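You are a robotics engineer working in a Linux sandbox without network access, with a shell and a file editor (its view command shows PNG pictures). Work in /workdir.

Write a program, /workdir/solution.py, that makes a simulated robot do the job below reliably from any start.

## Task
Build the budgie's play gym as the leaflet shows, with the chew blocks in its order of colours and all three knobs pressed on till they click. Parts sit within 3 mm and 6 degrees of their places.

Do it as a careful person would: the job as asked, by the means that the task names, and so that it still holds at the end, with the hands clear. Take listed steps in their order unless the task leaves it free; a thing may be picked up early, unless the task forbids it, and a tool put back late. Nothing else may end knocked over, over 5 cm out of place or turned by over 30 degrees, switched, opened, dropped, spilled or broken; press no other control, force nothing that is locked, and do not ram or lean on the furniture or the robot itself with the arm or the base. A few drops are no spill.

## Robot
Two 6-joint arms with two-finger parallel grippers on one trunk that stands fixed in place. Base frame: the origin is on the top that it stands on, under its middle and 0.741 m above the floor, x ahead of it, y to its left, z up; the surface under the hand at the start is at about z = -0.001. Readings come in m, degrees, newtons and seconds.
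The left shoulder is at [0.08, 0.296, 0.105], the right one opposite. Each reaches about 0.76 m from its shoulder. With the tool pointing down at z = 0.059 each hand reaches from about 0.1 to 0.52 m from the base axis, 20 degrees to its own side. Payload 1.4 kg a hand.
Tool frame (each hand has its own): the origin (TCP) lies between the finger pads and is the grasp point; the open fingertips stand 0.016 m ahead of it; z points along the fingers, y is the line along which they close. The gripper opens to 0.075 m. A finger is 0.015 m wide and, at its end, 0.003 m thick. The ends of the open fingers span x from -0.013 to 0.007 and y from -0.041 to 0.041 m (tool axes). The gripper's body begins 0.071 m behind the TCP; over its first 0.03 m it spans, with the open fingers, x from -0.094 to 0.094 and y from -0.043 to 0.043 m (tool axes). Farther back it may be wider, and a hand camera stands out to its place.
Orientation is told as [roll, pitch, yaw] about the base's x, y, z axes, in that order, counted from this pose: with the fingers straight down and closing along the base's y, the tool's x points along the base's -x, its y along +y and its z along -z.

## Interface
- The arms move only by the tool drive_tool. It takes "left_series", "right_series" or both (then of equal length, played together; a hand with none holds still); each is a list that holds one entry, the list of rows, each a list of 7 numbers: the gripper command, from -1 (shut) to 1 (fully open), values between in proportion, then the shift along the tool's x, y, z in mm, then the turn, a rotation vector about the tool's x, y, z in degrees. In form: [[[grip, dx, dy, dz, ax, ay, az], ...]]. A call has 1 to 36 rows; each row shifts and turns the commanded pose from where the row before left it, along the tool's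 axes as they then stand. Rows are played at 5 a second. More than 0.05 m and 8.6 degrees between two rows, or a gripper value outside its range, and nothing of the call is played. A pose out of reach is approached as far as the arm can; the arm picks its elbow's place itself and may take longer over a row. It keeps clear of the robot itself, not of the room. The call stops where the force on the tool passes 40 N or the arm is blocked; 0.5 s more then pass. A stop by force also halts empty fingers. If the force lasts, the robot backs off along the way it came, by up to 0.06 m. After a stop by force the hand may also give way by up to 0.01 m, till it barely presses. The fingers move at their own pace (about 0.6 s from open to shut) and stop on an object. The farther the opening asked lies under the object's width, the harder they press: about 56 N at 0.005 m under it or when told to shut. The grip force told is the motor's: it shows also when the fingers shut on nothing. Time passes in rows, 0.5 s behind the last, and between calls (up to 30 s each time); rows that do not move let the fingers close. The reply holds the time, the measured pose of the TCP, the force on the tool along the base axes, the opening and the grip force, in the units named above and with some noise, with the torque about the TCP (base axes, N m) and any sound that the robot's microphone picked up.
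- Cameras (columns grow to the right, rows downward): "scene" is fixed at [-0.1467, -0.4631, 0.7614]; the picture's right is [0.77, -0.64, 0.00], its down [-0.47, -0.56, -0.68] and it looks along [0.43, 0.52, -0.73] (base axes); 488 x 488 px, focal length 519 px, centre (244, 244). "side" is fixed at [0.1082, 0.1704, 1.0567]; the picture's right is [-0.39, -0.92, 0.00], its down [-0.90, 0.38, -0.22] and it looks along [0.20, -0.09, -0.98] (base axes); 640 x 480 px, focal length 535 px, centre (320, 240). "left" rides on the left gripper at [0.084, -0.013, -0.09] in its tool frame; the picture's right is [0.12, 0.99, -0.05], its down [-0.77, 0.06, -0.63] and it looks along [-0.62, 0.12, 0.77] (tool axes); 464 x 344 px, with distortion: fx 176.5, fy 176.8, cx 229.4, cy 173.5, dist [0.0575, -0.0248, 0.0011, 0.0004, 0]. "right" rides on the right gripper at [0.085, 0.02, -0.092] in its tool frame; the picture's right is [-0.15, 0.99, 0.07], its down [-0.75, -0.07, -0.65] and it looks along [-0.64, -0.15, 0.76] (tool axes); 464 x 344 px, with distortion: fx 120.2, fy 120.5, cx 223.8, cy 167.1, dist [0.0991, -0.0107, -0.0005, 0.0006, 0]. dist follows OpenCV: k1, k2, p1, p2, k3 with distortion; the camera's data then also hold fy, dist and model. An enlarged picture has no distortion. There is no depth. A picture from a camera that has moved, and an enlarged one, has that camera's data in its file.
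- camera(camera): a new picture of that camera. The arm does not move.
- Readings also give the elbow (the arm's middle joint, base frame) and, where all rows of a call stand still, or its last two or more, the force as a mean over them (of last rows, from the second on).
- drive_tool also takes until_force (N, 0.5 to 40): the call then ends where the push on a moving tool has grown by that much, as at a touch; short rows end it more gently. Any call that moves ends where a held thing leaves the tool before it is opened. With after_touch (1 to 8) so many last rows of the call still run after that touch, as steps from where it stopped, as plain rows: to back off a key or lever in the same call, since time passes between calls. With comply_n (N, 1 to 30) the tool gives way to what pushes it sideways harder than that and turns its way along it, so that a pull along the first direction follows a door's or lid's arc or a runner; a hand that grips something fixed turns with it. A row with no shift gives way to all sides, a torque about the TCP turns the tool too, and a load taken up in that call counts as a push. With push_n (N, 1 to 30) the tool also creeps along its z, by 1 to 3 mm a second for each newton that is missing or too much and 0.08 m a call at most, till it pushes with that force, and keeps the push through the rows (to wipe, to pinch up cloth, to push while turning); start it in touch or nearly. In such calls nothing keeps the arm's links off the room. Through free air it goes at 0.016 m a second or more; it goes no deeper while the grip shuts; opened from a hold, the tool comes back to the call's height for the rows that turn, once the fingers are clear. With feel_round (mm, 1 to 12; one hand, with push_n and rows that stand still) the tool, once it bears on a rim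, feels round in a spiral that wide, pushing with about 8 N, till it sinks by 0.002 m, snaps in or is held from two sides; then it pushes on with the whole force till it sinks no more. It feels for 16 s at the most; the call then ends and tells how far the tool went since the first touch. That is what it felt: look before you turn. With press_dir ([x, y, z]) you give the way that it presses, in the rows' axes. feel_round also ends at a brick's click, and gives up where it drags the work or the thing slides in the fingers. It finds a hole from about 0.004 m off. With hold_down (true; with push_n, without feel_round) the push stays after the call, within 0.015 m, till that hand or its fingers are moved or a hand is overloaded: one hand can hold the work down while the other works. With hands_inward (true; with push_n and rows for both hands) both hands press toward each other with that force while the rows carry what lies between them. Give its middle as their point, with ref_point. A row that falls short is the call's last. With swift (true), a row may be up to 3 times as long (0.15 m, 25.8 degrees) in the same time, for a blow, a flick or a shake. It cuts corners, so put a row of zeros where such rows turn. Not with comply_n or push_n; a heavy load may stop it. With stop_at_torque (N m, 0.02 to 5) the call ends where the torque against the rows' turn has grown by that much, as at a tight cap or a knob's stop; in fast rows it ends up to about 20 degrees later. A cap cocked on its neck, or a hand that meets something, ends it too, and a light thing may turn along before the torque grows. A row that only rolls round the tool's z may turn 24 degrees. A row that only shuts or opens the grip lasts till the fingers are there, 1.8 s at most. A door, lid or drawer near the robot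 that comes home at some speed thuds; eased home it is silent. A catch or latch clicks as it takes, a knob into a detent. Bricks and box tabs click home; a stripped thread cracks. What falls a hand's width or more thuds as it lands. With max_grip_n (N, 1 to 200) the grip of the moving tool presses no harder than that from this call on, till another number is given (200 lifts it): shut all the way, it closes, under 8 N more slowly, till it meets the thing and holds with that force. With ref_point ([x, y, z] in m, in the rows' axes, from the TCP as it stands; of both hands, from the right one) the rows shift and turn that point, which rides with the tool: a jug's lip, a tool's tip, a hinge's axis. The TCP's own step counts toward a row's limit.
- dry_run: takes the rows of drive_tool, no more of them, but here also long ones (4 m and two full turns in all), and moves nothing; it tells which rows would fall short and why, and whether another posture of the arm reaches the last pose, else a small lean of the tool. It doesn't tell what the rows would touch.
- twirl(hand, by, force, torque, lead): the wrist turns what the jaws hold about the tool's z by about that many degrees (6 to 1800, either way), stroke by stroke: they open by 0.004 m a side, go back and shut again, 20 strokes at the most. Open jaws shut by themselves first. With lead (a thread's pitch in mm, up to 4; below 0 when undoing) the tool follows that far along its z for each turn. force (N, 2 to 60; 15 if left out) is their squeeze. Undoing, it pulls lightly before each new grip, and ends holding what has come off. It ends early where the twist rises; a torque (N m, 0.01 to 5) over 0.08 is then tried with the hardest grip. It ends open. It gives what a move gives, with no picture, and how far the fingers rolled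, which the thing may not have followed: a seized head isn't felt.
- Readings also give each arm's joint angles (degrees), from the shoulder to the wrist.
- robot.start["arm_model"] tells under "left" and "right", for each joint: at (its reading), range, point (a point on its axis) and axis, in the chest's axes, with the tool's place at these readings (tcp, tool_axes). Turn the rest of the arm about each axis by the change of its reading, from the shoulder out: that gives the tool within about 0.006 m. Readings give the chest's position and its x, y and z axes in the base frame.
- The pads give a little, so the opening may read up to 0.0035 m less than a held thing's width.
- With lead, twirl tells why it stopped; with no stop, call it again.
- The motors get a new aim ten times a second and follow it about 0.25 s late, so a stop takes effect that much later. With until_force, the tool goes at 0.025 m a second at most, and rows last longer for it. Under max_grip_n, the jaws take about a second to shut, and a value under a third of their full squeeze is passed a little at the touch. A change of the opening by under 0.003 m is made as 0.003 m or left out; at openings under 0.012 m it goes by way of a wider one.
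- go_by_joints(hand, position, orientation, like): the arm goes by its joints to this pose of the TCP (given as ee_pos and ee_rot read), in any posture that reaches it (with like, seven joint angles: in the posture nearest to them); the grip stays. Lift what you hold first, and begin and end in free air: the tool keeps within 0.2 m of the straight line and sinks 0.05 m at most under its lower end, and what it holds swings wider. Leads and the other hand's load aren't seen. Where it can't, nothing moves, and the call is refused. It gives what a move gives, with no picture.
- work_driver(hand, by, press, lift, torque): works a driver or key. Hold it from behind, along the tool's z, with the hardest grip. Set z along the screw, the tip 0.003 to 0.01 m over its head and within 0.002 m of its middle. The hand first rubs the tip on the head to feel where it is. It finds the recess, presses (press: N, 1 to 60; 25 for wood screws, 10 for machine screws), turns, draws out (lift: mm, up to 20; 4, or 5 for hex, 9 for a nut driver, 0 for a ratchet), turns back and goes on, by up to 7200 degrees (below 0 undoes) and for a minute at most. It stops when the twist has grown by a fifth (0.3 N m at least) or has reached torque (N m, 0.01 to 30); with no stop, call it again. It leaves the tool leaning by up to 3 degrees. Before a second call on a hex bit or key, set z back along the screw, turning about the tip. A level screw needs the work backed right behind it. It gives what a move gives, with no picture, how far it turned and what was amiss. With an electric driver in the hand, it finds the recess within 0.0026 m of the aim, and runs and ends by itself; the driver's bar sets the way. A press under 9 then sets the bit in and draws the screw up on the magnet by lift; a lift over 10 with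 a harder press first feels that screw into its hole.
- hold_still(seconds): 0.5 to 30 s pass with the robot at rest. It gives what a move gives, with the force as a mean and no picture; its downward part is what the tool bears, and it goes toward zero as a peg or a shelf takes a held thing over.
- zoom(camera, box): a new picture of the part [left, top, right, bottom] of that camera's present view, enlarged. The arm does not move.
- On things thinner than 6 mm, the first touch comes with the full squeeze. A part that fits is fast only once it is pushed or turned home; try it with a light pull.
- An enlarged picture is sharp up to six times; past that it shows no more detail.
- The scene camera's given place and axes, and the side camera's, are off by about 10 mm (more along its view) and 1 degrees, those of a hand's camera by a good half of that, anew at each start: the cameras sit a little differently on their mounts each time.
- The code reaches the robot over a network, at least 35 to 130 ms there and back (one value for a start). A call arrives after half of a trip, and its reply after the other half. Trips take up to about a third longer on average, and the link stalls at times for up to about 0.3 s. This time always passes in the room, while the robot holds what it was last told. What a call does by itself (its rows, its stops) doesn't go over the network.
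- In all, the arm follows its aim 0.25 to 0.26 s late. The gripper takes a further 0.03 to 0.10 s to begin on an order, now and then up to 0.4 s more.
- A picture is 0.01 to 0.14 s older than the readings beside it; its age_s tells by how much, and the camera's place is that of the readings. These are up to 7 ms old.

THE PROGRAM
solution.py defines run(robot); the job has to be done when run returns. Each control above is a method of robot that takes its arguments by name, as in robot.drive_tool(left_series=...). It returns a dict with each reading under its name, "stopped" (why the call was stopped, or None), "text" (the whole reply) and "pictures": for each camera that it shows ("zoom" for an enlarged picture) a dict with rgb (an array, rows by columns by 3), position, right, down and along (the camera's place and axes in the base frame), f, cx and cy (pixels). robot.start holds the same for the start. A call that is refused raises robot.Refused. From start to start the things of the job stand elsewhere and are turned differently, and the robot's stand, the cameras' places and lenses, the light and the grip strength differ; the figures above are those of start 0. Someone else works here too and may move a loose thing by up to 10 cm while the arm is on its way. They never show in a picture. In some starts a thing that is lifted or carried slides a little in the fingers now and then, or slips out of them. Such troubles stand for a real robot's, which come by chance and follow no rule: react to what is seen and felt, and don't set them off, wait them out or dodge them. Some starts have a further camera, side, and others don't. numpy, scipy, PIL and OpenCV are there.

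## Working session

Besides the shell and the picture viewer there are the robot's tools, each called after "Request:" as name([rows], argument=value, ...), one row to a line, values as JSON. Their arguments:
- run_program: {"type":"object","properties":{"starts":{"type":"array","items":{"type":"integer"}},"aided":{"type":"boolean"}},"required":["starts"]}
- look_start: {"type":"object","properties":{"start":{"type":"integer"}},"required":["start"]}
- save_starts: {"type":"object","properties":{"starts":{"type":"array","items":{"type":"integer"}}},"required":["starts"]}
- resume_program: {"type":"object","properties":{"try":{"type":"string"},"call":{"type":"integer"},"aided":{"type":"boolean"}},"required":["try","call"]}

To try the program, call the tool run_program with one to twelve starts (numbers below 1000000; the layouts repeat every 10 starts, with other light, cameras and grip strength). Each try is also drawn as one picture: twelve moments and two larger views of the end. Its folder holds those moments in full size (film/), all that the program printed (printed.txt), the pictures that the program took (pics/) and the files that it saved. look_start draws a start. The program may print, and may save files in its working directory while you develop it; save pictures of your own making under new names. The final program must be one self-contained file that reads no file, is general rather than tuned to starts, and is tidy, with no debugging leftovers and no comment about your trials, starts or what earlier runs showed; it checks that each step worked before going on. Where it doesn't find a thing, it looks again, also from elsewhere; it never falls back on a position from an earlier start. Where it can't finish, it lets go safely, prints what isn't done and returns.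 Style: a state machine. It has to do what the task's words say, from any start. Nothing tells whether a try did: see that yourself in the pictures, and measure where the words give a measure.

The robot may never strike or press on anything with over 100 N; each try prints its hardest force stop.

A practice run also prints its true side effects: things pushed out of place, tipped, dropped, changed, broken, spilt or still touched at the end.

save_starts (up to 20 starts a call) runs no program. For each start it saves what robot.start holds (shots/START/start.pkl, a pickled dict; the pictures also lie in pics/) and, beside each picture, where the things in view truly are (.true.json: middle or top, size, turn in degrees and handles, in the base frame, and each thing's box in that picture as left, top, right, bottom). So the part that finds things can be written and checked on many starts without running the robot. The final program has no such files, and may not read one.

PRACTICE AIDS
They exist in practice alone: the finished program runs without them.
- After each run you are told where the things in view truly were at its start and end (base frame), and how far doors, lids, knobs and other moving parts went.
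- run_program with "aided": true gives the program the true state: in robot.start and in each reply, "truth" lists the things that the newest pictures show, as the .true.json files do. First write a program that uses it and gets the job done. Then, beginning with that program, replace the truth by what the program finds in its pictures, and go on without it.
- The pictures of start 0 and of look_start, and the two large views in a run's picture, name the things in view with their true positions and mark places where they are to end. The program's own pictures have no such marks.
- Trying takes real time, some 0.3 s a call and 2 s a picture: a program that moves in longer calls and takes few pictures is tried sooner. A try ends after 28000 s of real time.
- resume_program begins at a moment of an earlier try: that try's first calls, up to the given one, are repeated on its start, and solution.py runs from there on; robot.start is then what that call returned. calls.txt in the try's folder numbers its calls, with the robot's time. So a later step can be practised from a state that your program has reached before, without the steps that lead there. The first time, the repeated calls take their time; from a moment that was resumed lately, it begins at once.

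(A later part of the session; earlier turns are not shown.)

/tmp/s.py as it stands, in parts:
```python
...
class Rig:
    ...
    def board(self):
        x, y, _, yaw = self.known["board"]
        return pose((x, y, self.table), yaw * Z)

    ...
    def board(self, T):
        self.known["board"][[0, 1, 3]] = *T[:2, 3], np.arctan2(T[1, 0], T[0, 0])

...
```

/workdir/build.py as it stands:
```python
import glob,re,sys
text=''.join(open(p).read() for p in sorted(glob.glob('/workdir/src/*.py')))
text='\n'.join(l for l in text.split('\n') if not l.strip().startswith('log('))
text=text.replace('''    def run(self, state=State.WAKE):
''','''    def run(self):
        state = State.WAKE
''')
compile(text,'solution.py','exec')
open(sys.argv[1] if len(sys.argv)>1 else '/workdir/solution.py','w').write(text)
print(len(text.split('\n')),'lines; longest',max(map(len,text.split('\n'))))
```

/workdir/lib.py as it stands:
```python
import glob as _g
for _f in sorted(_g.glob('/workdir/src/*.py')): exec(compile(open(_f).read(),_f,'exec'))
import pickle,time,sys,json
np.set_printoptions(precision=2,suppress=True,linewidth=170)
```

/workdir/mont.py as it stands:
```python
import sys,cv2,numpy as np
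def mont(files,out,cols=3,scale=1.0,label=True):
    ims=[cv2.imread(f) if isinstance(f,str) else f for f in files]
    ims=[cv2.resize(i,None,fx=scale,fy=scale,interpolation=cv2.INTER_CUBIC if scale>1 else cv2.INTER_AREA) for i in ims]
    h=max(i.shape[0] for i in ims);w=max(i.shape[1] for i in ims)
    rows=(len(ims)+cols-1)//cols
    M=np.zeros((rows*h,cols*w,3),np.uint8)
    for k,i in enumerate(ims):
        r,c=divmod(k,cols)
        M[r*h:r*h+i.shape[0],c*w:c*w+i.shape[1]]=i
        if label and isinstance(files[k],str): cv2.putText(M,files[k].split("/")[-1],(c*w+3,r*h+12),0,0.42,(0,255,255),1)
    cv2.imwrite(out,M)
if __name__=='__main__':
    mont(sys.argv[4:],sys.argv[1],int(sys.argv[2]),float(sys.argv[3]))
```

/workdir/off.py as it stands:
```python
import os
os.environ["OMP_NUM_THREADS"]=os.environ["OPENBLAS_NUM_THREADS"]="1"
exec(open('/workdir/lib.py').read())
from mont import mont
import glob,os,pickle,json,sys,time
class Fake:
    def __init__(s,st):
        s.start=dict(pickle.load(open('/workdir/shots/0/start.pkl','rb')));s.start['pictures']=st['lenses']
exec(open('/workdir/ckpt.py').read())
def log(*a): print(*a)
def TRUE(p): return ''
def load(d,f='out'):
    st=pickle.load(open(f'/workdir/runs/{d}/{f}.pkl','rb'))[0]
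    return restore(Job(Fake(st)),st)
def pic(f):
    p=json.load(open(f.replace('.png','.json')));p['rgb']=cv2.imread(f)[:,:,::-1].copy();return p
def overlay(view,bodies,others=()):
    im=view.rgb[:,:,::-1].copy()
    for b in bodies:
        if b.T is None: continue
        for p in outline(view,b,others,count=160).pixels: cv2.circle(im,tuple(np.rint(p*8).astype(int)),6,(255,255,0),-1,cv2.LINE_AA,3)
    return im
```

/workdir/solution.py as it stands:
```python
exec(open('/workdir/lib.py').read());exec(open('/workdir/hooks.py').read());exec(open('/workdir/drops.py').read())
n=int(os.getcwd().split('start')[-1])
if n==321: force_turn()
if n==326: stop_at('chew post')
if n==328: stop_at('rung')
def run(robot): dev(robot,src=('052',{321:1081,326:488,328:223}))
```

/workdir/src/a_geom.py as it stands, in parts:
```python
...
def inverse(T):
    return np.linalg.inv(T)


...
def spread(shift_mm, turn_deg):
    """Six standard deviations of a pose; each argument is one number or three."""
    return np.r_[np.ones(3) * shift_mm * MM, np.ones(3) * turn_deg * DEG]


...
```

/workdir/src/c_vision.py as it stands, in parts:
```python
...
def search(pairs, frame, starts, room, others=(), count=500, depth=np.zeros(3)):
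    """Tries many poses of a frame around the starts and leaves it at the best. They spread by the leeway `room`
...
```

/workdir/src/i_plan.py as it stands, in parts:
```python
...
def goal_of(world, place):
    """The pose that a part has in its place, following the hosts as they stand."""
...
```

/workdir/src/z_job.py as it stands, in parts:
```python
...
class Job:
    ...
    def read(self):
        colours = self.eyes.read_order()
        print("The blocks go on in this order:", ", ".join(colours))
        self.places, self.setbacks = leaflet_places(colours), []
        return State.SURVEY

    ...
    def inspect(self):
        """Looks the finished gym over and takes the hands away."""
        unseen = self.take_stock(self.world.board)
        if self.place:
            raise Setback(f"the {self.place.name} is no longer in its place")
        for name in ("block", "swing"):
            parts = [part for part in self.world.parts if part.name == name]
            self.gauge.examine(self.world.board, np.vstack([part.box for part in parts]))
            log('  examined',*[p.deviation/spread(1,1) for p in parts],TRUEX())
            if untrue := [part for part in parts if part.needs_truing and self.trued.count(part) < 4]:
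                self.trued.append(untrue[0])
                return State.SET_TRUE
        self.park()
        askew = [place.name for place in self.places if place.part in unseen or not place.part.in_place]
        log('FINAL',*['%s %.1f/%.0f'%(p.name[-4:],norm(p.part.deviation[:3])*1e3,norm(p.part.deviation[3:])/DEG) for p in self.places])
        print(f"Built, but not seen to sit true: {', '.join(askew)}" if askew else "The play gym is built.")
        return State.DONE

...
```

```bash
cd /workdir && grep FINAL runs/055_start321/log.txt runs/052_start321/log.txt; python3 - <<'EOF'
import pickle,glob
exec(open('/workdir/off.py').read())
f=sorted(glob.glob('/workdir/runs/055_start321/ck*.pkl'))[-1];print(f)
tr=pickle.load(open(f,'rb'))[1]
for t in tr:
    if t['name'] in('top beam','play gym board','swing post','yellow swing') or 'knob' in t['name']: print(t)
job=load('055_start321',f.split('/')[-1][:-4])
for p in job.places:
    if p.name in('beam','swing post','red knob','swing'): print(p.name,p.part.deviation/spread(1,1))
print(job.world.scale)
EOF
grep -A60 "PLACE beam" runs/052_start321/log.txt | grep "sits\|seen\|pushed\|PLACE\|SETBACK" | cut -c1-140; ls runs/055_start321/fits | tail -5; grep -h FINAL runs/04[4-7]*/log.txt | grep -o "beam [0-9./]*" | tr '\n' ' '
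```

```text
runs/055_start321/log.txt:1284 1614.2 FINAL side 0.2/0 side 0.2/0 rung 0.2/0 rung 1.0/0 rung 1.0/0 post 0.4/0 cup 0.3/0 lock 0.4/1 lock 0.2/0 lock 0.4/0 lock 0.6/0 knob 0.8/0 post 0.2/0 post 0.0/0 beam 4.2/0 knob 0.1/0 knob 0.1/0 wing 1.3/1
runs/052_start321/log.txt:1250 1554.9 FINAL side 0.3/0 side 0.3/0 rung 0.5/0 rung 0.9/0 rung 0.8/0 post 0.5/0 cup 0.2/0 lock 0.4/0 lock 0.2/0 lock 0.4/0 lock 0.5/0 knob 0.7/0 post 0.2/0 post 0.2/0 beam 4.3/1 knob 0.1/0 knob 0.1/0 wing 1.1/2
/workdir/runs/055_start321/ck1259.pkl
{'name': 'play gym board', 'centre': [0.39, -0.236, 0.013], 'size': [0.263, 0.16, 0.028], 'yaw': -69.0, 'tilt': 0, 'foot_top_z': [-0.001, 0.027]}
{'name': 'swing post', 'centre': [0.401, -0.115, 0.098], 'size': [0.017, 0.017, 0.18], 'yaw': 30.0, 'tilt': 0, 'foot_top_z': [0.008, 0.188]}
{'name': 'swing post', 'centre': [0.449, -0.238, 0.098], 'size': [0.017, 0.017, 0.18], 'yaw': -3.0, 'tilt': 0, 'foot_top_z': [0.008, 0.188]}
{'name': 'top beam', 'centre': [0.425, -0.176, 0.173], 'size': [0.154, 0.023, 0.011], 'yaw': -69.0, 'tilt': 0, 'foot_top_z': [0.168, 0.179]}
{'name': 'yellow swing', 'centre': [0.426, -0.176, 0.135], 'size': [0.084, 0.022, 0.098], 'yaw': -69.0, 'tilt': 1, 'foot_top_z': [0.086, 0.184]}
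swing post [-0.  0.  0.  0. -0.  0.]
swing post [-0.02 -0.07  0.    0.03 -0.06  0.  ]
beam [-0.   -0.38 -0.06 -0.03 -0.11 -0.33]
red knob [ 0.  0.  0. -0. -0.  0.]
red knob [ 0.  0.  0. -0. -0.  0.]
swing [ 0.    2.28  0.3   2.36  0.2  -0.03]
0.9391236060019136
 914 1151.3 PLACE beam right 7.5 
 929 1173.2   seen [ 0.31  2.62 41.93  0.05  0.89 -0.02] T[ 0.  0. -1.] 6
 933 1176.6   seen [ 0.76  0.2  22.48  0.51 -0.57 -0.06] T[-0.  1. -0.] 8
 937 1178.7   seen [ 0.63 -0.35 22.12  0.4  -0.39 -0.03] T[-0.  0. -1.] 7
 945 1185.0   seen [-0.4  -2.23 25.23  0.03 -0.46 -0.2 ] T[-0.  0. -1.] 8
 953 1192.6   seen [ 0.51  0.09 23.35  0.37 -0.78 -0.11] T[-0.  1. -1.] 8
 958 1195.8   seen [-0.52 -0.53 23.03  0.2  -0.54  0.01] T[-0.  0. -1.] 8
 961 1200.8   pushed [ 0.96 -0.81  9.19  0.24 -1.7  -0.05]
 965 1202.0   seen [-0.22 -0.27 10.75 -0.48 -0.4  -0.2 ] T[-0.  0. -0.] 7
 966 1206.6   pushed [-5.23  1.08 -1.59 -0.52  2.51  0.54]
 970 1207.8   seen [-5.52  5.29  0.92 -2.31  5.27  0.68] T[-0. -0. -1.] 2
 975 1211.8   sits 0.65 [ 1.09  0.08  0.17 -1.27 -0.04  0.  ] T[-2.  6. -1.] 0
0246_1.jpg
0246_2.jpg
0247_0.jpg
0247_1.jpg
0247_2.jpg
beam 0.3/0 beam 0.6/0 beam 0.6/1 beam 0.8/1 beam 1.6/2 beam 0.4/0 
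```

```bash
cd /workdir && tail -12 runs/055_start321/log.txt | cut -c1-200; python3 - <<'EOF'
import cv2,numpy as np
ims=[cv2.imread('/workdir/runs/055_start321/fits/0247_%d.jpg'%i) for i in (1,2)]
h=420
ims=[cv2.resize(i,(int(i.shape[1]*h/i.shape[0]),h)) for i in ims]
cv2.imwrite('/workdir/v/a.png',np.hstack(ims))
EOF
```

```text
1275 1595.0   fit 243 group bo89 si85 si81 ru0 ru85 ru65 po90 po82 kn0 kn92 bl82 bl85 bl87 bl89 po0 be80 cu97 kn94 sw74
1279 1602.0   second scene False 1790 0.91 0.1
1279 1602.0   fit 244 group bo94 si78 si84 ru0 ru86 ru0 po92 po0 kn0 kn95 bl85 bl83 bl82 bl85 po0 be89 cu96 kn97 sw70
1279 1602.0   agree 8 0.90 0.90
1279 1602.0   fit 245 group bo94 si77 si84 ru0 ru84 ru0 po92 po0 kn0 kn95 bl85 bl84 bl82 bl85 po0 be89 cu96 kn97 sw71
1279 1602.0   examined [ 0.01 -0.04 -0.25  0.06  0.05  0.25] [-0.08  0.41  0.08  0.09 -0.04 -0.8 ] [ 0.27  0.39 -0.1   0.04  0.02  0.09] [ 0.69 -0.17  0.01  0.37 -0.32 -0.28]  beam -43.5 swing -43.1
1283 1608.2   second scene False 1752 0.87 0.2
1283 1608.2   fit 246 group bo87 si83 si84 ru62 ru86 ru88 po90 po93 kn92 kn84 bl80 bl78 bl83 bl89 po0 be80 cu93 kn94 sw70
1283 1608.2   agree 8 0.86 0.87
1283 1608.2   fit 247 group bo88 si82 si84 ru62 ru85 ru87 po90 po93 kn92 kn85 bl80 bl78 bl84 bl89 po0 be81 cu93 kn94 sw70
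1283 1608.2   examined [-0.67  0.35  1.09  1.47 -0.13 -0.14]  beam -43.5 swing -43.1
1284 1614.2 FINAL side 0.2/0 side 0.2/0 rung 0.2/0 rung 1.0/0 rung 1.0/0 post 0.4/0 cup 0.3/0 lock 0.4/1 lock 0.2/0 lock 0.4/0 lock 0.6/0 knob 0.8/0 post 0.2/0 post 0.0/0 beam 4.2/0 knob 0.1/0 knob 0.
```

View /workdir/v/a.png

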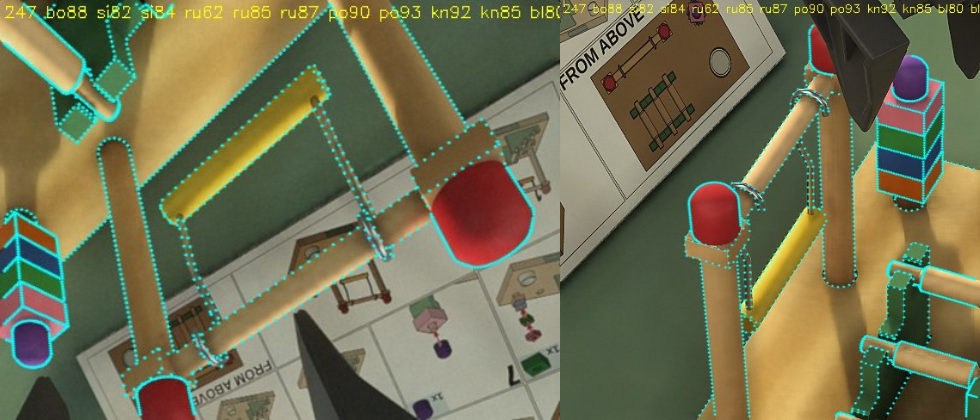

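```bash
cd /workdir && grep -n -A14 "^class Link" src/c_vision.py; python3 - <<'EOF'
def rep(p,*pairs):
    s=open(p).read()
    for a,b in zip(pairs[::2],pairs[1::2]):
        assert s.count(a)==1,(p,a,s.count(a));s=s.replace(a,b)
    open(p,'w').write(s)
rep('src/z_job.py','''        """Looks the finished gym over and takes the hands away."""''','''        """Looks the finished gym over and takes the hands away. A part that spans two hosts is judged by how they stand now."""''',
'''is no longer in its place")
''','''is no longer in its place")
        for place in (place for place in self.places if len(place.hosts) == 2):
            place.part.seat.mean[:3, 3] = (inverse(self.world.board.T) @ goal_of(self.world, place))[:3, 3]
''')
EOF
python3 - <<'EOF'
exec(open('/workdir/off.py').read())
k=kit(1)
for n in('rung','beam'): print(n,np.abs(k[n].symmetries[:,:3,3]).max())
job=load('055_start321','ck1259')
for p in job.places:
    if len(p.hosts)==2: print(p.name,p.part.seat.parent.name,(p.part.seat.mean[:3,3]-(inverse(job.world.board.T)@goal_of(job.world,p))[:3,3])*1e3)
EOF
python3 build.py; python3 names.py | grep -v "unused local"; python3 -c "import ast;ast.parse(open('/workdir/solution.py').read())"; grep -c "" solution.py; grep -n "log(\|open(\|TRUE" solution.py; md5sum solution.py; cp solution.py old/solution_056.py; cp -r src old/src_056
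```

```text
191:class Link:
192-    """What is known of a frame beforehand: its pose on its parent (the base, if none) and how sure that is."""
193-    frame: Frame
194-    leeway: np.ndarray
195-    parent: Frame = None
196-    mean: np.ndarray = None
197-
198-    def __post_init__(self):
199-        if self.mean is None:
200-            self.mean = self.relative()
201-
202-    def relative(self):
203-        return inverse(self.parent.T) @ self.frame.T if self.parent else self.frame.T
204-
205-
rung 0.0
beam 0.0
rung board [ 0.1  -0.19  0.  ]
rung board [-0.11  0.32 -0.  ]
rung board [-0.07 -0.36  0.  ]
beam board [ 4.24 -0.41 -0.  ]
2762 lines; longest 152
2761
586:            contrast = 0.5 * np.log(self.tone + 0.04)
1493:        sizes = np.log(areas * (apply(inverse(view.T), places)[:, 2] / view.f) ** 2 * (unit(places - eye) @ view.T[:3, 2]) / thing.kind.patch)
2520:    SET_TRUE = auto()
2721:                return State.SET_TRUE
5e47da8346bfd2512c26098870d67b22  solution.py
```

Request:
run_program(starts=[330,331,332,333,334,335,336,337,338,339])

```text
start 330: the program ran to its end; ended at 1150 s after 1119 calls; force stops 0; side effects: none; picture: runs/056_start330/film.png
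truly, at the start (base frame, m): play gym board middle [0.304, 0.16, 0.015], turned -174.0 degrees; swing post middle [0.485, 0.461, 0.103], turned -79.0 degrees; swing post middle [0.47, 0.34, 0.103], turned 99.0 degrees; top beam middle [0.214, 0.35, 0.006], turned 170.0 degrees; yellow swing middle [0.394, -0.272, 0.009], turned -78.0 degrees; ladder side middle [0.422, 0.407, 0.054], turned 83.0 degrees; ladder side middle [0.371, 0.413, 0.054], turned 83.0 degrees; ladder rung middle [0.162, 0.004, 0.006], turned -96.0 degrees; ladder rung middle [0.256, -0.044, 0.006], turned -99.0 degrees; ladder rung middle [0.204, -0.138, 0.006], turned -90.0 degrees; chew post middle [0.477, 0.4, 0.065], turned -113.0 degrees; orange chew block middle [0.447, -0.07, 0.009], turned -83.0 degrees; blue chew block middle [0.345, -0.116, 0.009], turned -23.0 degrees; green chew block middle [0.183, -0.315, 0.009], turned 71.0 degrees; pink chew block middle [0.502, -0.142, 0.009], turned -118.0 degrees; treat cup middle [0.398, -0.167, 0.017], turned -155.0 degrees
truly, at the end (base frame, m): play gym board middle [0.304, 0.16, 0.015], turned -174.0 degrees; swing post middle [0.285, 0.098, 0.107], turned -141.0 degrees; swing post middle [0.427, 0.114, 0.107], turned 65.0 degrees; top beam middle [0.356, 0.107, 0.189], turned -174.0 degrees; yellow swing middle [0.356, 0.105, 0.147], turned -174.0 degrees; ladder side middle [0.352, 0.231, 0.061], turned -174.0 degrees; ladder side middle [0.359, 0.17, 0.061], turned -174.0 degrees; ladder rung middle [0.318, 0.198, 0.097], turned -174.0 degrees; ladder rung middle [0.392, 0.204, 0.048], turned -174.0 degrees; ladder rung middle [0.355, 0.2, 0.072], turned -174.0 degrees; chew post middle [0.207, 0.103, 0.069], turned -159.0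 degrees; orange chew block middle [0.207, 0.103, 0.053], turned 6.0 degrees; blue chew block middle [0.207, 0.103, 0.072], turned 6.0 degrees; green chew block middle [0.207, 0.103, 0.09], turned -174.0 degrees; pink chew block middle [0.207, 0.104, 0.109], turned -84.0 degrees; treat cup middle [0.206, 0.193, 0.035], turned -105.0 degrees
The blocks go on in this order: orange, blue, green, pink
FIT: the block is not seen to sit in the fingers as it did
The play gym is built.

start 331: the program ran to its end; ended at 1023 s after 1022 calls; force stops 0; side effects: none; picture: runs/056_start331/film.png
truly, at the start (base frame, m): play gym board middle [0.39, -0.235, 0.013], turned -69.0 degrees; swing post middle [0.438, 0.143, 0.095], turned 66.0 degrees; swing post middle [0.468, 0.034, 0.095], turned -122.0 degrees; top beam middle [0.144, -0.107, 0.004], turned -23.0 degrees; yellow swing middle [0.548, -0.481, 0.008], turned -52.0 degrees; ladder side middle [0.403, 0.075, 0.05], turned 105.0 degrees; ladder side middle [0.358, 0.062, 0.05], turned 105.0 degrees; ladder rung middle [0.252, -0.38, 0.005], turned -85.0 degrees; ladder rung middle [0.341, -0.453, 0.005], turned -58.0 degrees; ladder rung middle [0.414, -0.547, 0.005], turned -37.0 degrees; chew post middle [0.453, 0.088, 0.059], turned 86.0 degrees; orange chew block middle [0.546, -0.305, 0.007], turned -128.0 degrees; blue chew block middle [0.208, -0.582, 0.007], turned -78.0 degrees; green chew block middle [0.535, -0.372, 0.007], turned -72.0 degrees; pink chew block middle [0.189, -0.334, 0.007], turned 160.0 degrees; treat cup middle [0.406, -0.709, 0.015], turned -165.0 degrees
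truly, at the end (base frame, m): play gym board middle [0.39, -0.235, 0.013], turned -69.0 degrees; swing post middle [0.449, -0.237, 0.098], turned 27.0 degrees; swing post middle [0.401, -0.115, 0.098], turned -146.0 degrees; top beam middle [0.425, -0.177, 0.173], turned -69.0 degrees; yellow swing middle [0.425, -0.175, 0.135], turned -69.0 degrees; ladder side middle [0.315, -0.21, 0.055], turned -69.0 degrees; ladder side middle [0.368, -0.189, 0.055], turned -69.0 degrees; ladder rung middle [0.354, -0.231, 0.088], turned -69.0 degrees; ladder rung middle [0.342, -0.199, 0.066], turned -69.0 degrees; ladder rung middle [0.329, -0.168, 0.043], turned 111.0 degrees; chew post middle [0.463, -0.308, 0.063], turned 75.0 degrees; orange chew block middle [0.463, -0.308, 0.049], turned -161.0 degrees; blue chew block middle [0.463, -0.307, 0.065], turned 19.0 degrees; green chew block middle [0.463, -0.308, 0.082], turned -70.0 degrees; pink chew block middle [0.463, -0.308, 0.099], turned -159.0 degrees; treat cup middle [0.383, -0.33, 0.032], turned -117.0 degrees
The blocks go on in this order: orange, blue, green, pink
PICK: the rung is not where it was
The play gym is built.

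start 332: the program ran to its end; ended at 1276 s after 1104 calls; force stops 0; side effects: none; picture: runs/056_start332/film.png
truly, at the start (base frame, m): play gym board middle [0.247, 0.053, 0.013], turned -121.0 degrees; swing post middle [0.487, 0.243, 0.096], turned 108.0 degrees; swing post middle [0.501, 0.298, 0.096], turned 71.0 degrees; top beam middle [0.236, 0.301, 0.005], turned 133.0 degrees; yellow swing middle [0.403, -0.354, 0.008], turned -99.0 degrees; ladder side middle [0.451, 0.311, 0.05], turned 76.0 degrees; ladder side middle [0.405, 0.323, 0.05], turned 76.0 degrees; ladder rung middle [0.188, -0.157, 0.006], turned -80.0 degrees; ladder rung middle [0.304, -0.188, 0.006], turned -97.0 degrees; ladder rung middle [0.251, -0.254, 0.006], turned -78.0 degrees; chew post middle [0.516, 0.353, 0.06], turned 151.0 degrees; blue chew block middle [0.447, -0.146, 0.008], turned -107.0 degrees; orange chew block middle [0.43, -0.061, 0.008], turned 71.0 degrees; green chew block middle [0.346, -0.106, 0.008], turned 110.0 degrees; pink chew block middle [0.05, -0.109, 0.008], turned -100.0 degrees; treat cup middle [0.318, -0.311, 0.015], turned -110.0 degrees
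truly, at the end (base frame, m): play gym board middle [0.247, 0.053, 0.013], turned -121.0 degrees; swing post middle [0.351, 0.117, 0.099], turned 74.0 degrees; swing post middle [0.282, 0.004, 0.099], turned 24.0 degrees; top beam middle [0.316, 0.061, 0.175], turned -121.0 degrees; yellow swing middle [0.317, 0.062, 0.136], turned -121.0 degrees; ladder side middle [0.223, 0.129, 0.056], turned -122.0 degrees; ladder side middle [0.271, 0.099, 0.056], turned -121.0 degrees; ladder rung middle [0.264, 0.143, 0.044], turned -122.0 degrees; ladder rung middle [0.247, 0.114, 0.067], turned -121.0 degrees; ladder rung middle [0.229, 0.085, 0.089], turned -121.0 degrees; chew post middle [0.234, -0.05, 0.064], turned 98.0 degrees; blue chew block middle [0.234, -0.05, 0.049], turned -123.0 degrees; orange chew block middle [0.234, -0.049, 0.066], turned 57.0 degrees; green chew block middle [0.234, -0.049, 0.083], turned 148.0 degrees; pink chew block middle [0.234, -0.049, 0.1], turned 148.0 degrees; treat cup middle [0.167, 0.0, 0.032], turned -37.0 degrees
CALIBRATE: the board is not where it was
CALIBRATE: the board is not where it was
CALIBRATE: the board is not where it was
CALIBRATE: the board is not where it was
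The blocks go on in this order: blue, orange, green, pink
The play gym is built.

start 333: the program ran to its end; ended at 1275 s after 1330 calls; force stops 0; side effects: none; picture: runs/056_start333/film.png
truly, at the start (base frame, m): play gym board middle [0.349, 0.093, 0.007], turned -106.0 degrees; swing post middle [0.55, 0.273, 0.099], turned -58.0 degrees; swing post middle [0.567, 0.334, 0.099], turned 131.0 degrees; top beam middle [0.329, 0.441, -0.003], turned 154.0 degrees; yellow swing middle [0.379, -0.319, 0.001], turned -123.0 degrees; ladder side middle [0.511, 0.35, 0.048], turned 75.0 degrees; ladder side middle [0.46, 0.364, 0.048], turned 75.0 degrees; ladder rung middle [0.161, 0.037, -0.002], turned -90.0 degrees; ladder rung middle [0.293, -0.122, -0.002], turned -106.0 degrees; ladder rung middle [0.287, -0.186, -0.002], turned -93.0 degrees; chew post middle [0.584, 0.396, 0.059], turned 7.0 degrees; blue chew block middle [0.181, 0.112, 0.0], turned 104.0 degrees; orange chew block middle [0.24, -0.318, 0.0], turned 58.0 degrees; green chew block middle [0.299, -0.253, 0.0], turned -96.0 degrees; pink chew block middle [0.49, 0.062, 0.0], turned -105.0 degrees; treat cup middle [0.514, 0.152, 0.009], turned 24.0 degrees
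truly, at the end (base frame, m): play gym board middle [0.349, 0.093, 0.007], turned -106.0 degrees; swing post middle [0.442, 0.192, 0.103], turned -103.0 degrees; swing post middle [0.401, 0.05, 0.103], turned 129.0 degrees; top beam middle [0.421, 0.121, 0.188], turned 74.0 degrees; yellow swing middle [0.423, 0.122, 0.144], turned -106.0 degrees; ladder side middle [0.301, 0.168, 0.054], turned -106.0 degrees; ladder side middle [0.361, 0.15, 0.054], turned -107.0 degrees; ladder rung middle [0.32, 0.122, 0.092], turned -107.0 degrees; ladder rung middle [0.341, 0.195, 0.041], turned -107.0 degrees; ladder rung middle [0.33, 0.159, 0.067], turned -107.0 degrees; chew post middle [0.365, -0.022, 0.063], turned -10.0 degrees; blue chew block middle [0.365, -0.022, 0.047], turned 161.0 degrees; orange chew block middle [0.365, -0.022, 0.066], turned 71.0 degrees; green chew block middle [0.364, -0.022, 0.085], turned -19.0 degrees; pink chew block middle [0.365, -0.022, 0.104], turned -108.0 degrees; treat cup middle [0.278, 0.013, 0.028], turned 11.0 degrees
The blocks go on in this order: blue, orange, green, pink
FIT: the block would not go in
FIT: the block would not go in
The play gym is built.

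start 334: the program ran to its end; ended at 1441 s after 1332 calls; force stops 0; side effects: none; picture: runs/056_start334/film.png
truly, at the start (base frame, m): play gym board middle [0.36, 0.182, 0.009], turned -116.0 degrees; swing post middle [0.59, 0.502, 0.096], turned 13.0 degrees; swing post middle [0.564, 0.448, 0.096], turned 25.0 degrees; top beam middle [0.519, 0.202, 0.0], turned 85.0 degrees; yellow swing middle [0.359, -0.195, 0.003], turned -76.0 degrees; ladder side middle [0.514, 0.472, 0.048], turned 64.0 degrees; ladder side middle [0.469, 0.493, 0.048], turned 64.0 degrees; ladder rung middle [0.282, -0.005, 0.0], turned -97.0 degrees; ladder rung middle [0.256, -0.042, 0.0], turned -117.0 degrees; ladder rung middle [0.24, -0.089, 0.0], turned -95.0 degrees; chew post middle [0.538, 0.394, 0.058], turned 115.0 degrees; blue chew block middle [0.443, -0.081, 0.003], turned -137.0 degrees; orange chew block middle [0.345, -0.081, 0.003], turned 157.0 degrees; green chew block middle [0.464, 0.083, 0.003], turned 153.0 degrees; pink chew block middle [0.501, -0.151, 0.003], turned 70.0 degrees; treat cup middle [0.134, 0.158, 0.011], turned -12.0 degrees
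truly, at the end (base frame, m): play gym board middle [0.36, 0.182, 0.009], turned -116.0 degrees; swing post middle [0.401, 0.134, 0.1], turned -3.0 degrees; swing post middle [0.463, 0.26, 0.1], turned -35.0 degrees; top beam middle [0.432, 0.197, 0.18], turned 64.0 degrees; yellow swing middle [0.433, 0.197, 0.139], turned -116.0 degrees; ladder side middle [0.326, 0.259, 0.054], turned -116.0 degrees; ladder side middle [0.38, 0.233, 0.054], turned -116.0 degrees; ladder rung middle [0.369, 0.278, 0.041], turned -116.0 degrees; ladder rung middle [0.354, 0.245, 0.065], turned -116.0 degrees; ladder rung middle [0.338, 0.213, 0.089], turned -116.0 degrees; chew post middle [0.357, 0.072, 0.062], turned 54.0 degrees; blue chew block middle [0.357, 0.072, 0.047], turned -116.0 degrees; orange chew block middle [0.357, 0.071, 0.065], turned 154.0 degrees; green chew block middle [0.357, 0.071, 0.083], turned 155.0 degrees; pink chew block middle [0.357, 0.071, 0.101], turned 153.0 degrees; treat cup middle [0.281, 0.117, 0.029], turned -57.0 degrees
CALIBRATE: the board is not where it was
CALIBRATE: the board is not where it was
CALIBRATE: the board is not where it was
CALIBRATE: the board is not where it was
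The blocks go on in this order: blue, orange, green, pink
The play gym is built.

start 335: the program ran to its end; ended at 1137 s after 1018 calls; force stops 0; side effects: none; picture: runs/056_start335/film.png
truly, at the start (base frame, m): play gym board middle [0.224, 0.109, 0.004], turned 168.0 degrees; swing post middle [0.544, 0.472, 0.087], turned -89.0 degrees; swing post middle [0.531, 0.36, 0.087], turned -73.0 degrees; top beam middle [0.23, 0.423, -0.004], turned 159.0 degrees; yellow swing middle [0.441, -0.232, 0.0], turned -97.0 degrees; ladder side middle [0.486, 0.422, 0.041], turned 83.0 degrees; ladder side middle [0.439, 0.427, 0.041], turned 83.0 degrees; ladder rung middle [0.268, -0.032, -0.003], turned -110.0 degrees; ladder rung middle [0.216, -0.082, -0.003], turned -81.0 degrees; ladder rung middle [0.209, -0.188, -0.003], turned -124.0 degrees; chew post middle [0.538, 0.416, 0.051], turned -11.0 degrees; orange chew block middle [0.562, -0.127, -0.001], turned -85.0 degrees; blue chew block middle [0.309, -0.155, -0.001], turned -163.0 degrees; green chew block middle [0.384, -0.139, -0.001], turned 82.0 degrees; pink chew block middle [0.49, -0.114, -0.001], turned 156.0 degrees; treat cup middle [0.121, -0.044, 0.006], turned -56.0 degrees
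truly, at the end (base frame, m): play gym board middle [0.225, 0.109, 0.004], turned 168.0 degrees; swing post middle [0.19, 0.06, 0.091], turned -168.0 degrees; swing post middle [0.32, 0.033, 0.091], turned -123.0 degrees; top beam middle [0.255, 0.047, 0.166], turned 169.0 degrees; yellow swing middle [0.256, 0.045, 0.127], turned 169.0 degrees; ladder side middle [0.287, 0.157, 0.047], turned 168.0 degrees; ladder side middle [0.276, 0.102, 0.047], turned 168.0 degrees; ladder rung middle [0.315, 0.123, 0.035], turned 168.0 degrees; ladder rung middle [0.282, 0.129, 0.058], turned -12.0 degrees; ladder rung middle [0.248, 0.136, 0.081], turned -12.0 degrees; chew post middle [0.123, 0.086, 0.055], turned -50.0 degrees; orange chew block middle [0.123, 0.086, 0.04], turned -101.0 degrees; blue chew block middle [0.124, 0.086, 0.057], turned -100.0 degrees; green chew block middle [0.124, 0.085, 0.074], turned 169.0 degrees; pink chew block middle [0.124, 0.085, 0.091], turned 169.0 degrees; treat cup middle [0.148, 0.166, 0.023], turned 3.0 degrees
The blocks go on in this order: orange, blue, green, pink
The play gym is built.

start 336: the program ran to its end; ended at 1150 s after 1089 calls; force stops 0; side effects: none; picture: runs/056_start336/film.png
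truly, at the start (base frame, m): play gym board middle [0.334, -0.186, 0.009], turned -96.0 degrees; swing post middle [0.447, 0.118, 0.099], turned 134.0 degrees; swing post middle [0.435, -0.005, 0.099], turned -57.0 degrees; top beam middle [0.1, -0.066, 0.0], turned 111.0 degrees; yellow swing middle [0.462, -0.593, 0.004], turned -132.0 degrees; ladder side middle [0.385, 0.062, 0.049], turned 84.0 degrees; ladder side middle [0.334, 0.067, 0.049], turned 84.0 degrees; ladder rung middle [0.257, -0.405, 0.001], turned -88.0 degrees; ladder rung middle [0.34, -0.456, 0.001], turned -84.0 degrees; ladder rung middle [0.355, -0.489, 0.001], turned -77.0 degrees; chew post middle [0.441, 0.057, 0.06], turned 123.0 degrees; orange chew block middle [0.647, -0.497, 0.003], turned -158.0 degrees; blue chew block middle [0.463, -0.139, 0.003], turned 100.0 degrees; green chew block middle [0.182, -0.217, 0.003], turned 171.0 degrees; pink chew block middle [0.434, -0.428, 0.003], turned -130.0 degrees; treat cup middle [0.246, -0.522, 0.011], turned 18.0 degrees
truly, at the end (base frame, m): play gym board middle [0.334, -0.186, 0.009], turned -96.0 degrees; swing post middle [0.406, -0.075, 0.103], turned 103.0 degrees; swing post middle [0.391, -0.217, 0.103], turned -86.0 degrees; top beam middle [0.398, -0.146, 0.185], turned 84.0 degrees; yellow swing middle [0.399, -0.146, 0.143], turned -96.0 degrees; ladder side middle [0.336, -0.129, 0.056], turned -96.0 degrees; ladder side middle [0.275, -0.122, 0.056], turned -96.0 degrees; ladder rung middle [0.301, -0.163, 0.092], turned -97.0 degrees; ladder rung middle [0.311, -0.089, 0.043], turned -97.0 degrees; ladder rung middle [0.306, -0.126, 0.067], turned -97.0 degrees; chew post middle [0.369, -0.293, 0.064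], turned 139.0 degrees; orange chew block middle [0.369, -0.293, 0.048], turned 175.0 degrees; blue chew block middle [0.369, -0.293, 0.067], turned -6.0 degrees; green chew block middle [0.369, -0.293, 0.085], turned 174.0 degrees; pink chew block middle [0.369, -0.293, 0.104], turned -96.0 degrees; treat cup middle [0.28, -0.275, 0.03], turned 39.0 degrees
The blocks go on in this order: orange, blue, green, pink
PICK: the cup is not where it was
The play gym is built.

start 337: the program ran to its end; ended at 1111 s after 997 calls; force stops 0; side effects: none; picture: runs/056_start337/film.png
truly, at the start (base frame, m): play gym board middle [0.344, 0.089, 0.013], turned -103.0 degrees; swing post middle [0.519, 0.313, 0.099], turned -146.0 degrees; swing post middle [0.493, 0.259, 0.099], turned 129.0 degrees; top beam middle [0.203, 0.303, 0.004], turned -84.0 degrees; yellow swing middle [0.388, -0.318, 0.008], turned -64.0 degrees; ladder side middle [0.47, 0.337, 0.052], turned 64.0 degrees; ladder side middle [0.426, 0.359, 0.052], turned 64.0 degrees; ladder rung middle [0.309, -0.102, 0.005], turned -126.0 degrees; ladder rung middle [0.25, -0.14, 0.005], turned -92.0 degrees; ladder rung middle [0.264, -0.192, 0.005], turned -99.0 degrees; chew post middle [0.545, 0.367, 0.062], turned 59.0 degrees; orange chew block middle [0.395, -0.175, 0.007], turned -122.0 degrees; blue chew block middle [0.023, -0.086, 0.007], turned 116.0 degrees; green chew block middle [0.25, -0.244, 0.007], turned 44.0 degrees; pink chew block middle [0.166, 0.01, 0.007], turned 124.0 degrees; treat cup middle [0.146, -0.148, 0.015], turned 8.0 degrees
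truly, at the end (base frame, m): play gym board middle [0.344, 0.089, 0.013], turned -103.0 degrees; swing post middle [0.395, 0.053, 0.103], turned 166.0 degrees; swing post middle [0.425, 0.188, 0.103], turned 113.0 degrees; top beam middle [0.41, 0.12, 0.183], turned 77.0 degrees; yellow swing middle [0.411, 0.12, 0.142], turned -103.0 degrees; ladder side middle [0.295, 0.156, 0.058], turned -103.0 degrees; ladder side middle [0.352, 0.143, 0.058], turned -103.0 degrees; ladder rung middle [0.331, 0.184, 0.045], turned -103.0 degrees; ladder rung middle [0.324, 0.149, 0.069], turned -103.0 degrees; ladder rung middle [0.315, 0.115, 0.093], turned -103.0 degrees; chew post middle [0.366, -0.017, 0.066], turned 40.0 degrees; orange chew block middle [0.366, -0.018, 0.051], turned -103.0 degrees; blue chew block middle [0.366, -0.018, 0.069], turned -103.0 degrees; green chew block middle [0.366, -0.018, 0.087], turned -12.0 degrees; pink chew block middle [0.366, -0.018, 0.104], turned 167.0 degrees; treat cup middle [0.283, 0.01, 0.033], turned 24.0 degrees
The blocks go on in this order: orange, blue, green, pink
The play gym is built.

start 338: the program ran to its end; ended at 1040 s after 1040 calls; force stops 0; side effects: none; picture: runs/056_start338/film.png
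truly, at the start (base frame, m): play gym board middle [0.376, 0.131, 0.014], turned -109.0 degrees; swing post middle [0.477, 0.358, 0.098], turned -45.0 degrees; swing post middle [0.453, 0.305, 0.098], turned 82.0 degrees; top beam middle [0.202, 0.283, 0.005], turned -129.0 degrees; yellow swing middle [0.43, -0.293, 0.009], turned -119.0 degrees; ladder side middle [0.429, 0.38, 0.052], turned 65.0 degrees; ladder side middle [0.385, 0.4, 0.052], turned 65.0 degrees; ladder rung middle [0.21, -0.039, 0.006], turned -87.0 degrees; ladder rung middle [0.302, -0.099, 0.006], turned -99.0 degrees; ladder rung middle [0.201, -0.177, 0.006], turned -124.0 degrees; chew post middle [0.502, 0.411, 0.062], turned -128.0 degrees; orange chew block middle [0.544, -0.131, 0.008], turned 16.0 degrees; blue chew block middle [0.189, 0.178, 0.008], turned 110.0 degrees; green chew block middle [0.295, -0.202, 0.008], turned -179.0 degrees; pink chew block middle [0.303, -0.3, 0.008], turned -96.0 degrees; treat cup middle [0.091, 0.045, 0.016], turned 130.0 degrees
truly, at the end (base frame, m): play gym board middle [0.376, 0.131, 0.014], turned -109.0 degrees; swing post middle [0.421, 0.089, 0.102], turned -83.0 degrees; swing post middle [0.466, 0.218, 0.102], turned 72.0 degrees; top beam middle [0.443, 0.154, 0.18], turned 71.0 degrees; yellow swing middle [0.444, 0.154, 0.14], turned -109.0 degrees; ladder side middle [0.334, 0.201, 0.058], turned -109.0 degrees; ladder side middle [0.389, 0.182, 0.058], turned -109.0 degrees; ladder rung middle [0.374, 0.225, 0.045], turned -109.0 degrees; ladder rung middle [0.362, 0.191, 0.069], turned -109.0 degrees; ladder rung middle [0.351, 0.158, 0.092], turned -109.0 degrees; chew post middle [0.385, 0.024, 0.065], turned -146.0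 degrees; orange chew block middle [0.385, 0.024, 0.051], turned 69.0 degrees; blue chew block middle [0.385, 0.025, 0.068], turned 69.0 degrees; green chew block middle [0.385, 0.025, 0.086], turned 160.0 degrees; pink chew block middle [0.385, 0.024, 0.103], turned -20.0 degrees; treat cup middle [0.307, 0.06, 0.033], turned 124.0 degrees
The blocks go on in this order: orange, blue, green, pink
PICK: the block is not where it was
The play gym is built.

start 339: the program ran to its end; ended at 1064 s after 899 calls; force stops 0; side effects: none; picture: runs/056_start339/film.png
truly, at the start (base frame, m): play gym board middle [0.247, -0.117, 0.01], turned -173.0 degrees; swing post middle [0.432, 0.19, 0.098], turned -8.0 degrees; swing post middle [0.462, 0.071, 0.098], turned 52.0 degrees; top beam middle [0.129, 0.114, 0.0], turned 179.0 degrees; yellow swing middle [0.464, -0.497, 0.004], turned -130.0 degrees; ladder side middle [0.392, 0.117, 0.049], turned 104.0 degrees; ladder side middle [0.343, 0.104, 0.049], turned 104.0 degrees; ladder rung middle [0.289, -0.27, 0.001], turned -91.0 degrees; ladder rung middle [0.307, -0.375, 0.001], turned -106.0 degrees; ladder rung middle [0.371, -0.437, 0.001], turned -90.0 degrees; chew post middle [0.447, 0.13, 0.06], turned -175.0 degrees; blue chew block middle [0.262, -0.47, 0.004], turned 86.0 degrees; orange chew block middle [0.242, -0.388, 0.004], turned 135.0 degrees; green chew block middle [0.154, -0.582, 0.004], turned 88.0 degrees; pink chew block middle [0.394, -0.605, 0.004], turned -110.0 degrees; treat cup middle [0.139, -0.453, 0.012], turned -79.0 degrees
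truly, at the end (base frame, m): play gym board middle [0.247, -0.117, 0.01], turned -173.0 degrees; swing post middle [0.229, -0.179, 0.102], turned -60.0 degrees; swing post middle [0.371, -0.161, 0.102], turned 75.0 degrees; top beam middle [0.3, -0.169, 0.184], turned -173.0 degrees; yellow swing middle [0.298, -0.171, 0.142], turned -173.0 degrees; ladder side middle [0.295, -0.045, 0.056], turned -173.0 degrees; ladder side middle [0.302, -0.106, 0.056], turned -173.0 degrees; ladder rung middle [0.335, -0.07, 0.043], turned 7.0 degrees; ladder rung middle [0.298, -0.075, 0.067], turned 7.0 degrees; ladder rung middle [0.262, -0.079, 0.092], turned 7.0 degrees; chew post middle [0.152, -0.175, 0.064], turned 89.0 degrees; blue chew block middle [0.152, -0.175, 0.048], turned -172.0 degrees; orange chew block middle [0.151, -0.175, 0.067], turned 98.0 degrees; green chew block middle [0.151, -0.174, 0.085], turned -172.0 degrees; pink chew block middle [0.152, -0.175, 0.103], turned 7.0 degrees; treat cup middle [0.148, -0.085, 0.03], turned -3.0 degrees
The blocks go on in this order: blue, orange, green, pink
The play gym is built.
```

```bash
cd /workdir && ls runs/056_start330 runs/056_start330/film; python3 -c "
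import cv2;print(cv2.imread('/workdir/runs/056_start330/film.png').shape)"; for s in 330 331 332 333 334 335 336 337 338 339; do echo -n "$s clicks: "; grep -ci "click" runs/056_start$s/calls.txt; done; tail -5 runs/056_start330/calls.txt | cut -c1-200; ls runs/056_start330/pics | tail -8; cat judge.py | head -30
```

```text
runs/056_start330:
calls.txt
film
film.png
pics
printed.txt
solution.py

runs/056_start330/film:
00_0s.png
01_38s.png
02_82s.png
03_134s.png
04_196s.png
05_285s.png
06_392s.png
07_537s.png
08_741s.png
09_870s.png
10_1018s.png
11_1150s.png
(1000, 1280, 3)
330 clicks: 0
331 clicks: 0
332 clicks: 0
333 clicks: 0
334 clicks: 0
335 clicks: 0
336 clicks: 0
337 clicks: 0
338 clicks: 0
339 clicks: 0
1115 1142.2 s zoom
1116 1142.3 s zoom
1117 1142.4 s zoom
1118 1142.7 s zoom
1119 1150.2 s drive_tool
993_zoom.json
993_zoom.png
996_zoom.json
996_zoom.png
997_zoom.json
997_zoom.png
998_zoom.json
998_zoom.png
import sys,glob,pickle,numpy as np,re
for d in sorted(glob.glob('runs/%s_*'%sys.argv[1])):
    L=open(d+'/log.txt').read().split('\n')
    print(d[5:],L[-2][:12],'|',[l[12:].strip() for l in L if 'FINAL' in l])
    for l in L:
        if re.search('SETBACK|GONE|HALT|SOUND (?!snap)',l): print('    ',re.sub(' +',' ',l[:4]+l[11:200]))
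```

```bash
cd /workdir && cat > endv.py <<'EOF'
import cv2,numpy as np,sys,glob,json,re
run=sys.argv[1]
ds=sorted(glob.glob('runs/%s_start*'%run))
tiles=[]
for d in ds:
    js=sorted(glob.glob(d+'/pics/*_zoom.json'),key=lambda f:int(re.search(r'(\d+)_zoom',f)[1]))
    for j in js[::-1]:
        p=json.load(open(j))
        if p['position'][2]>0.55 and p['position'][2]<0.95 and abs(p['along'][2])<0.9: break
    im=cv2.imread(j[:-4]+'png');im=cv2.resize(im,(330,330),interpolation=cv2.INTER_AREA)
    e=cv2.imread(sorted(glob.glob(d+'/film/11*'))[0])[:,120:520];e=cv2.resize(e,(330,330),interpolation=cv2.INTER_AREA)
    t=np.vstack([im,e]);cv2.putText(t,d[-3:],(4,20),0,.7,(0,255,255),2);tiles.append(t)
for k in range(0,len(tiles),5): cv2.imwrite('v/end%d.png'%(k//5),np.hstack(tiles[k:k+5]))
EOF
python3 endv.py 056
```

```text
(no output)
```

View /workdir/v/end0.png

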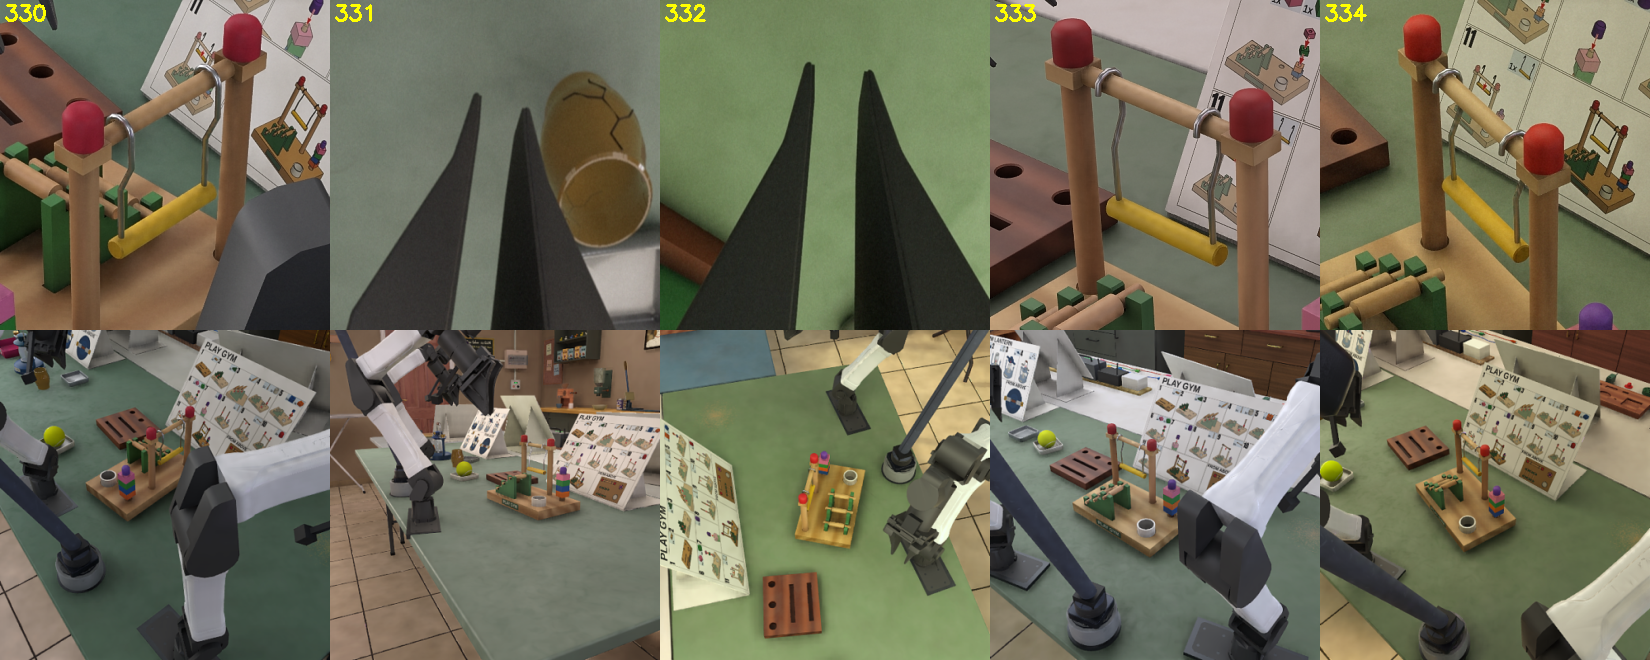

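View /workdir/v/end1.png

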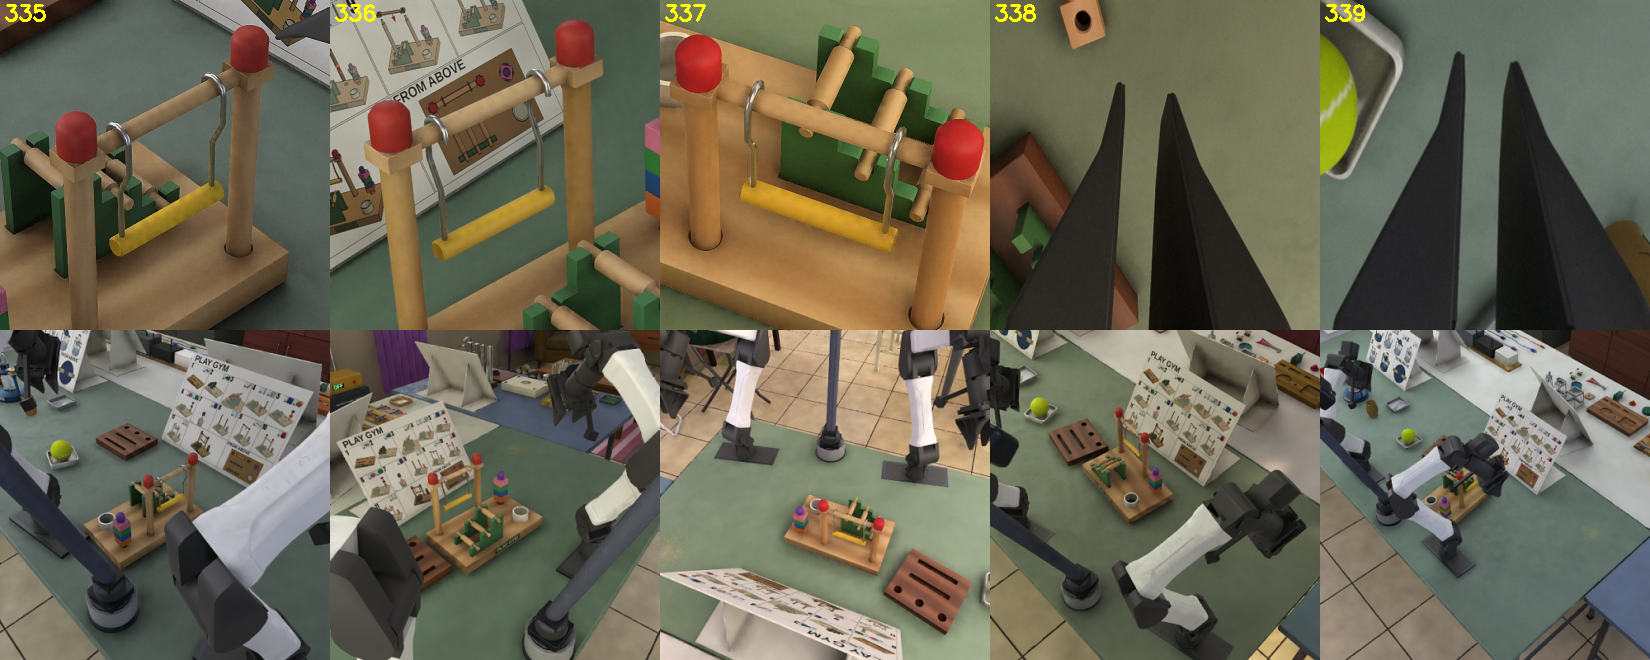

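```bash
cd /workdir && grep -n -A28 "def read_order" src/h_eyes.py; python3 - <<'EOF'
import cv2,numpy as np,glob,json,re
rows=[]
for s in (331,332,338,339):
    d='/workdir/runs/056_start%d'%s
    js=sorted(glob.glob(d+'/pics/*_zoom.png'),key=lambda f:int(re.search(r'(\d+)_zoom',f)[1]))[-3:]
    t=np.vstack([cv2.resize(cv2.imread(j),(330,300),interpolation=cv2.INTER_AREA) for j in js]);cv2.putText(t,str(s),(4,20),0,.7,(0,255,255),2);rows.append(t)
cv2.imwrite('/workdir/v/end0.png',np.hstack(rows))
EOF
```

```text
183:    def read_order(self):
184-        """The blocks' colours from the bottom up."""
185-        orders, scores = np.array(list(itertools.permutations(range(4)))), 0
186-        for _ in range(5):
187-            first, second = (self.read_step(places) for places in PRINTED_BLOCKS)
188-            scores += first[orders[:, 0], orders[:, 1]] + second[orders[:, 2], orders[:, 3]]
189-            log('READ',np.sort(first.ravel())[-2:],np.sort(second.ravel())[-2:],np.sort(scores)[-2:])
190-            if np.diff(np.sort(scores))[-1] > 0.18:
191-                return [BLOCK_COLOURS[i] for i in orders[scores.argmax()]]
192-        raise Setback("the leaflet's order of colours could not be read")
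193-
194-    def scan(self, camera, wanted, thorough=False):
195-        """Looks for the wanted things in one camera's present view, and returns that view."""
196-        view, absent = self.snap(camera), set()
197-        for thing in wanted:
198-            if thing.T is None and (thing.name, thing.colour) not in absent:
199-                spots = self.spots(view, thing, thorough and thing in self.world.parts)
200-                if not any(self.identify(camera, thing, spot, thing.kind.rests[:None if thorough else 1]) for spot in spots):
201-                    absent.add((thing.name, thing.colour))
202-        return view
203-
204-    def find(self, wanted, near=None, thorough=False, looks=12):
205-        """Looks with the fixed cameras, then with the hands' from ever new places, till all wanted things are found."""
206-        grid = corners(np.arange(0, 0.75, 0.05), np.arange(-0.8, 0.7, 0.05), [self.rig.table + 0.02])
207-        grid = grid[within_reach(grid)]
208-        hope = np.exp(-norm(grid - 0.3 * X) / 0.8) + (0 if near is None else 20 * np.exp(-(norm(grid - near) / 0.12) ** 2))
209-        fixed = [camera for camera in self.fixed if camera in self.rig.sightings or not self.rig.sightings]
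210-        bystanders = [self.world.ball] if self.rig.sightings else []
211-        for look in range(-len(fixed), looks):
```

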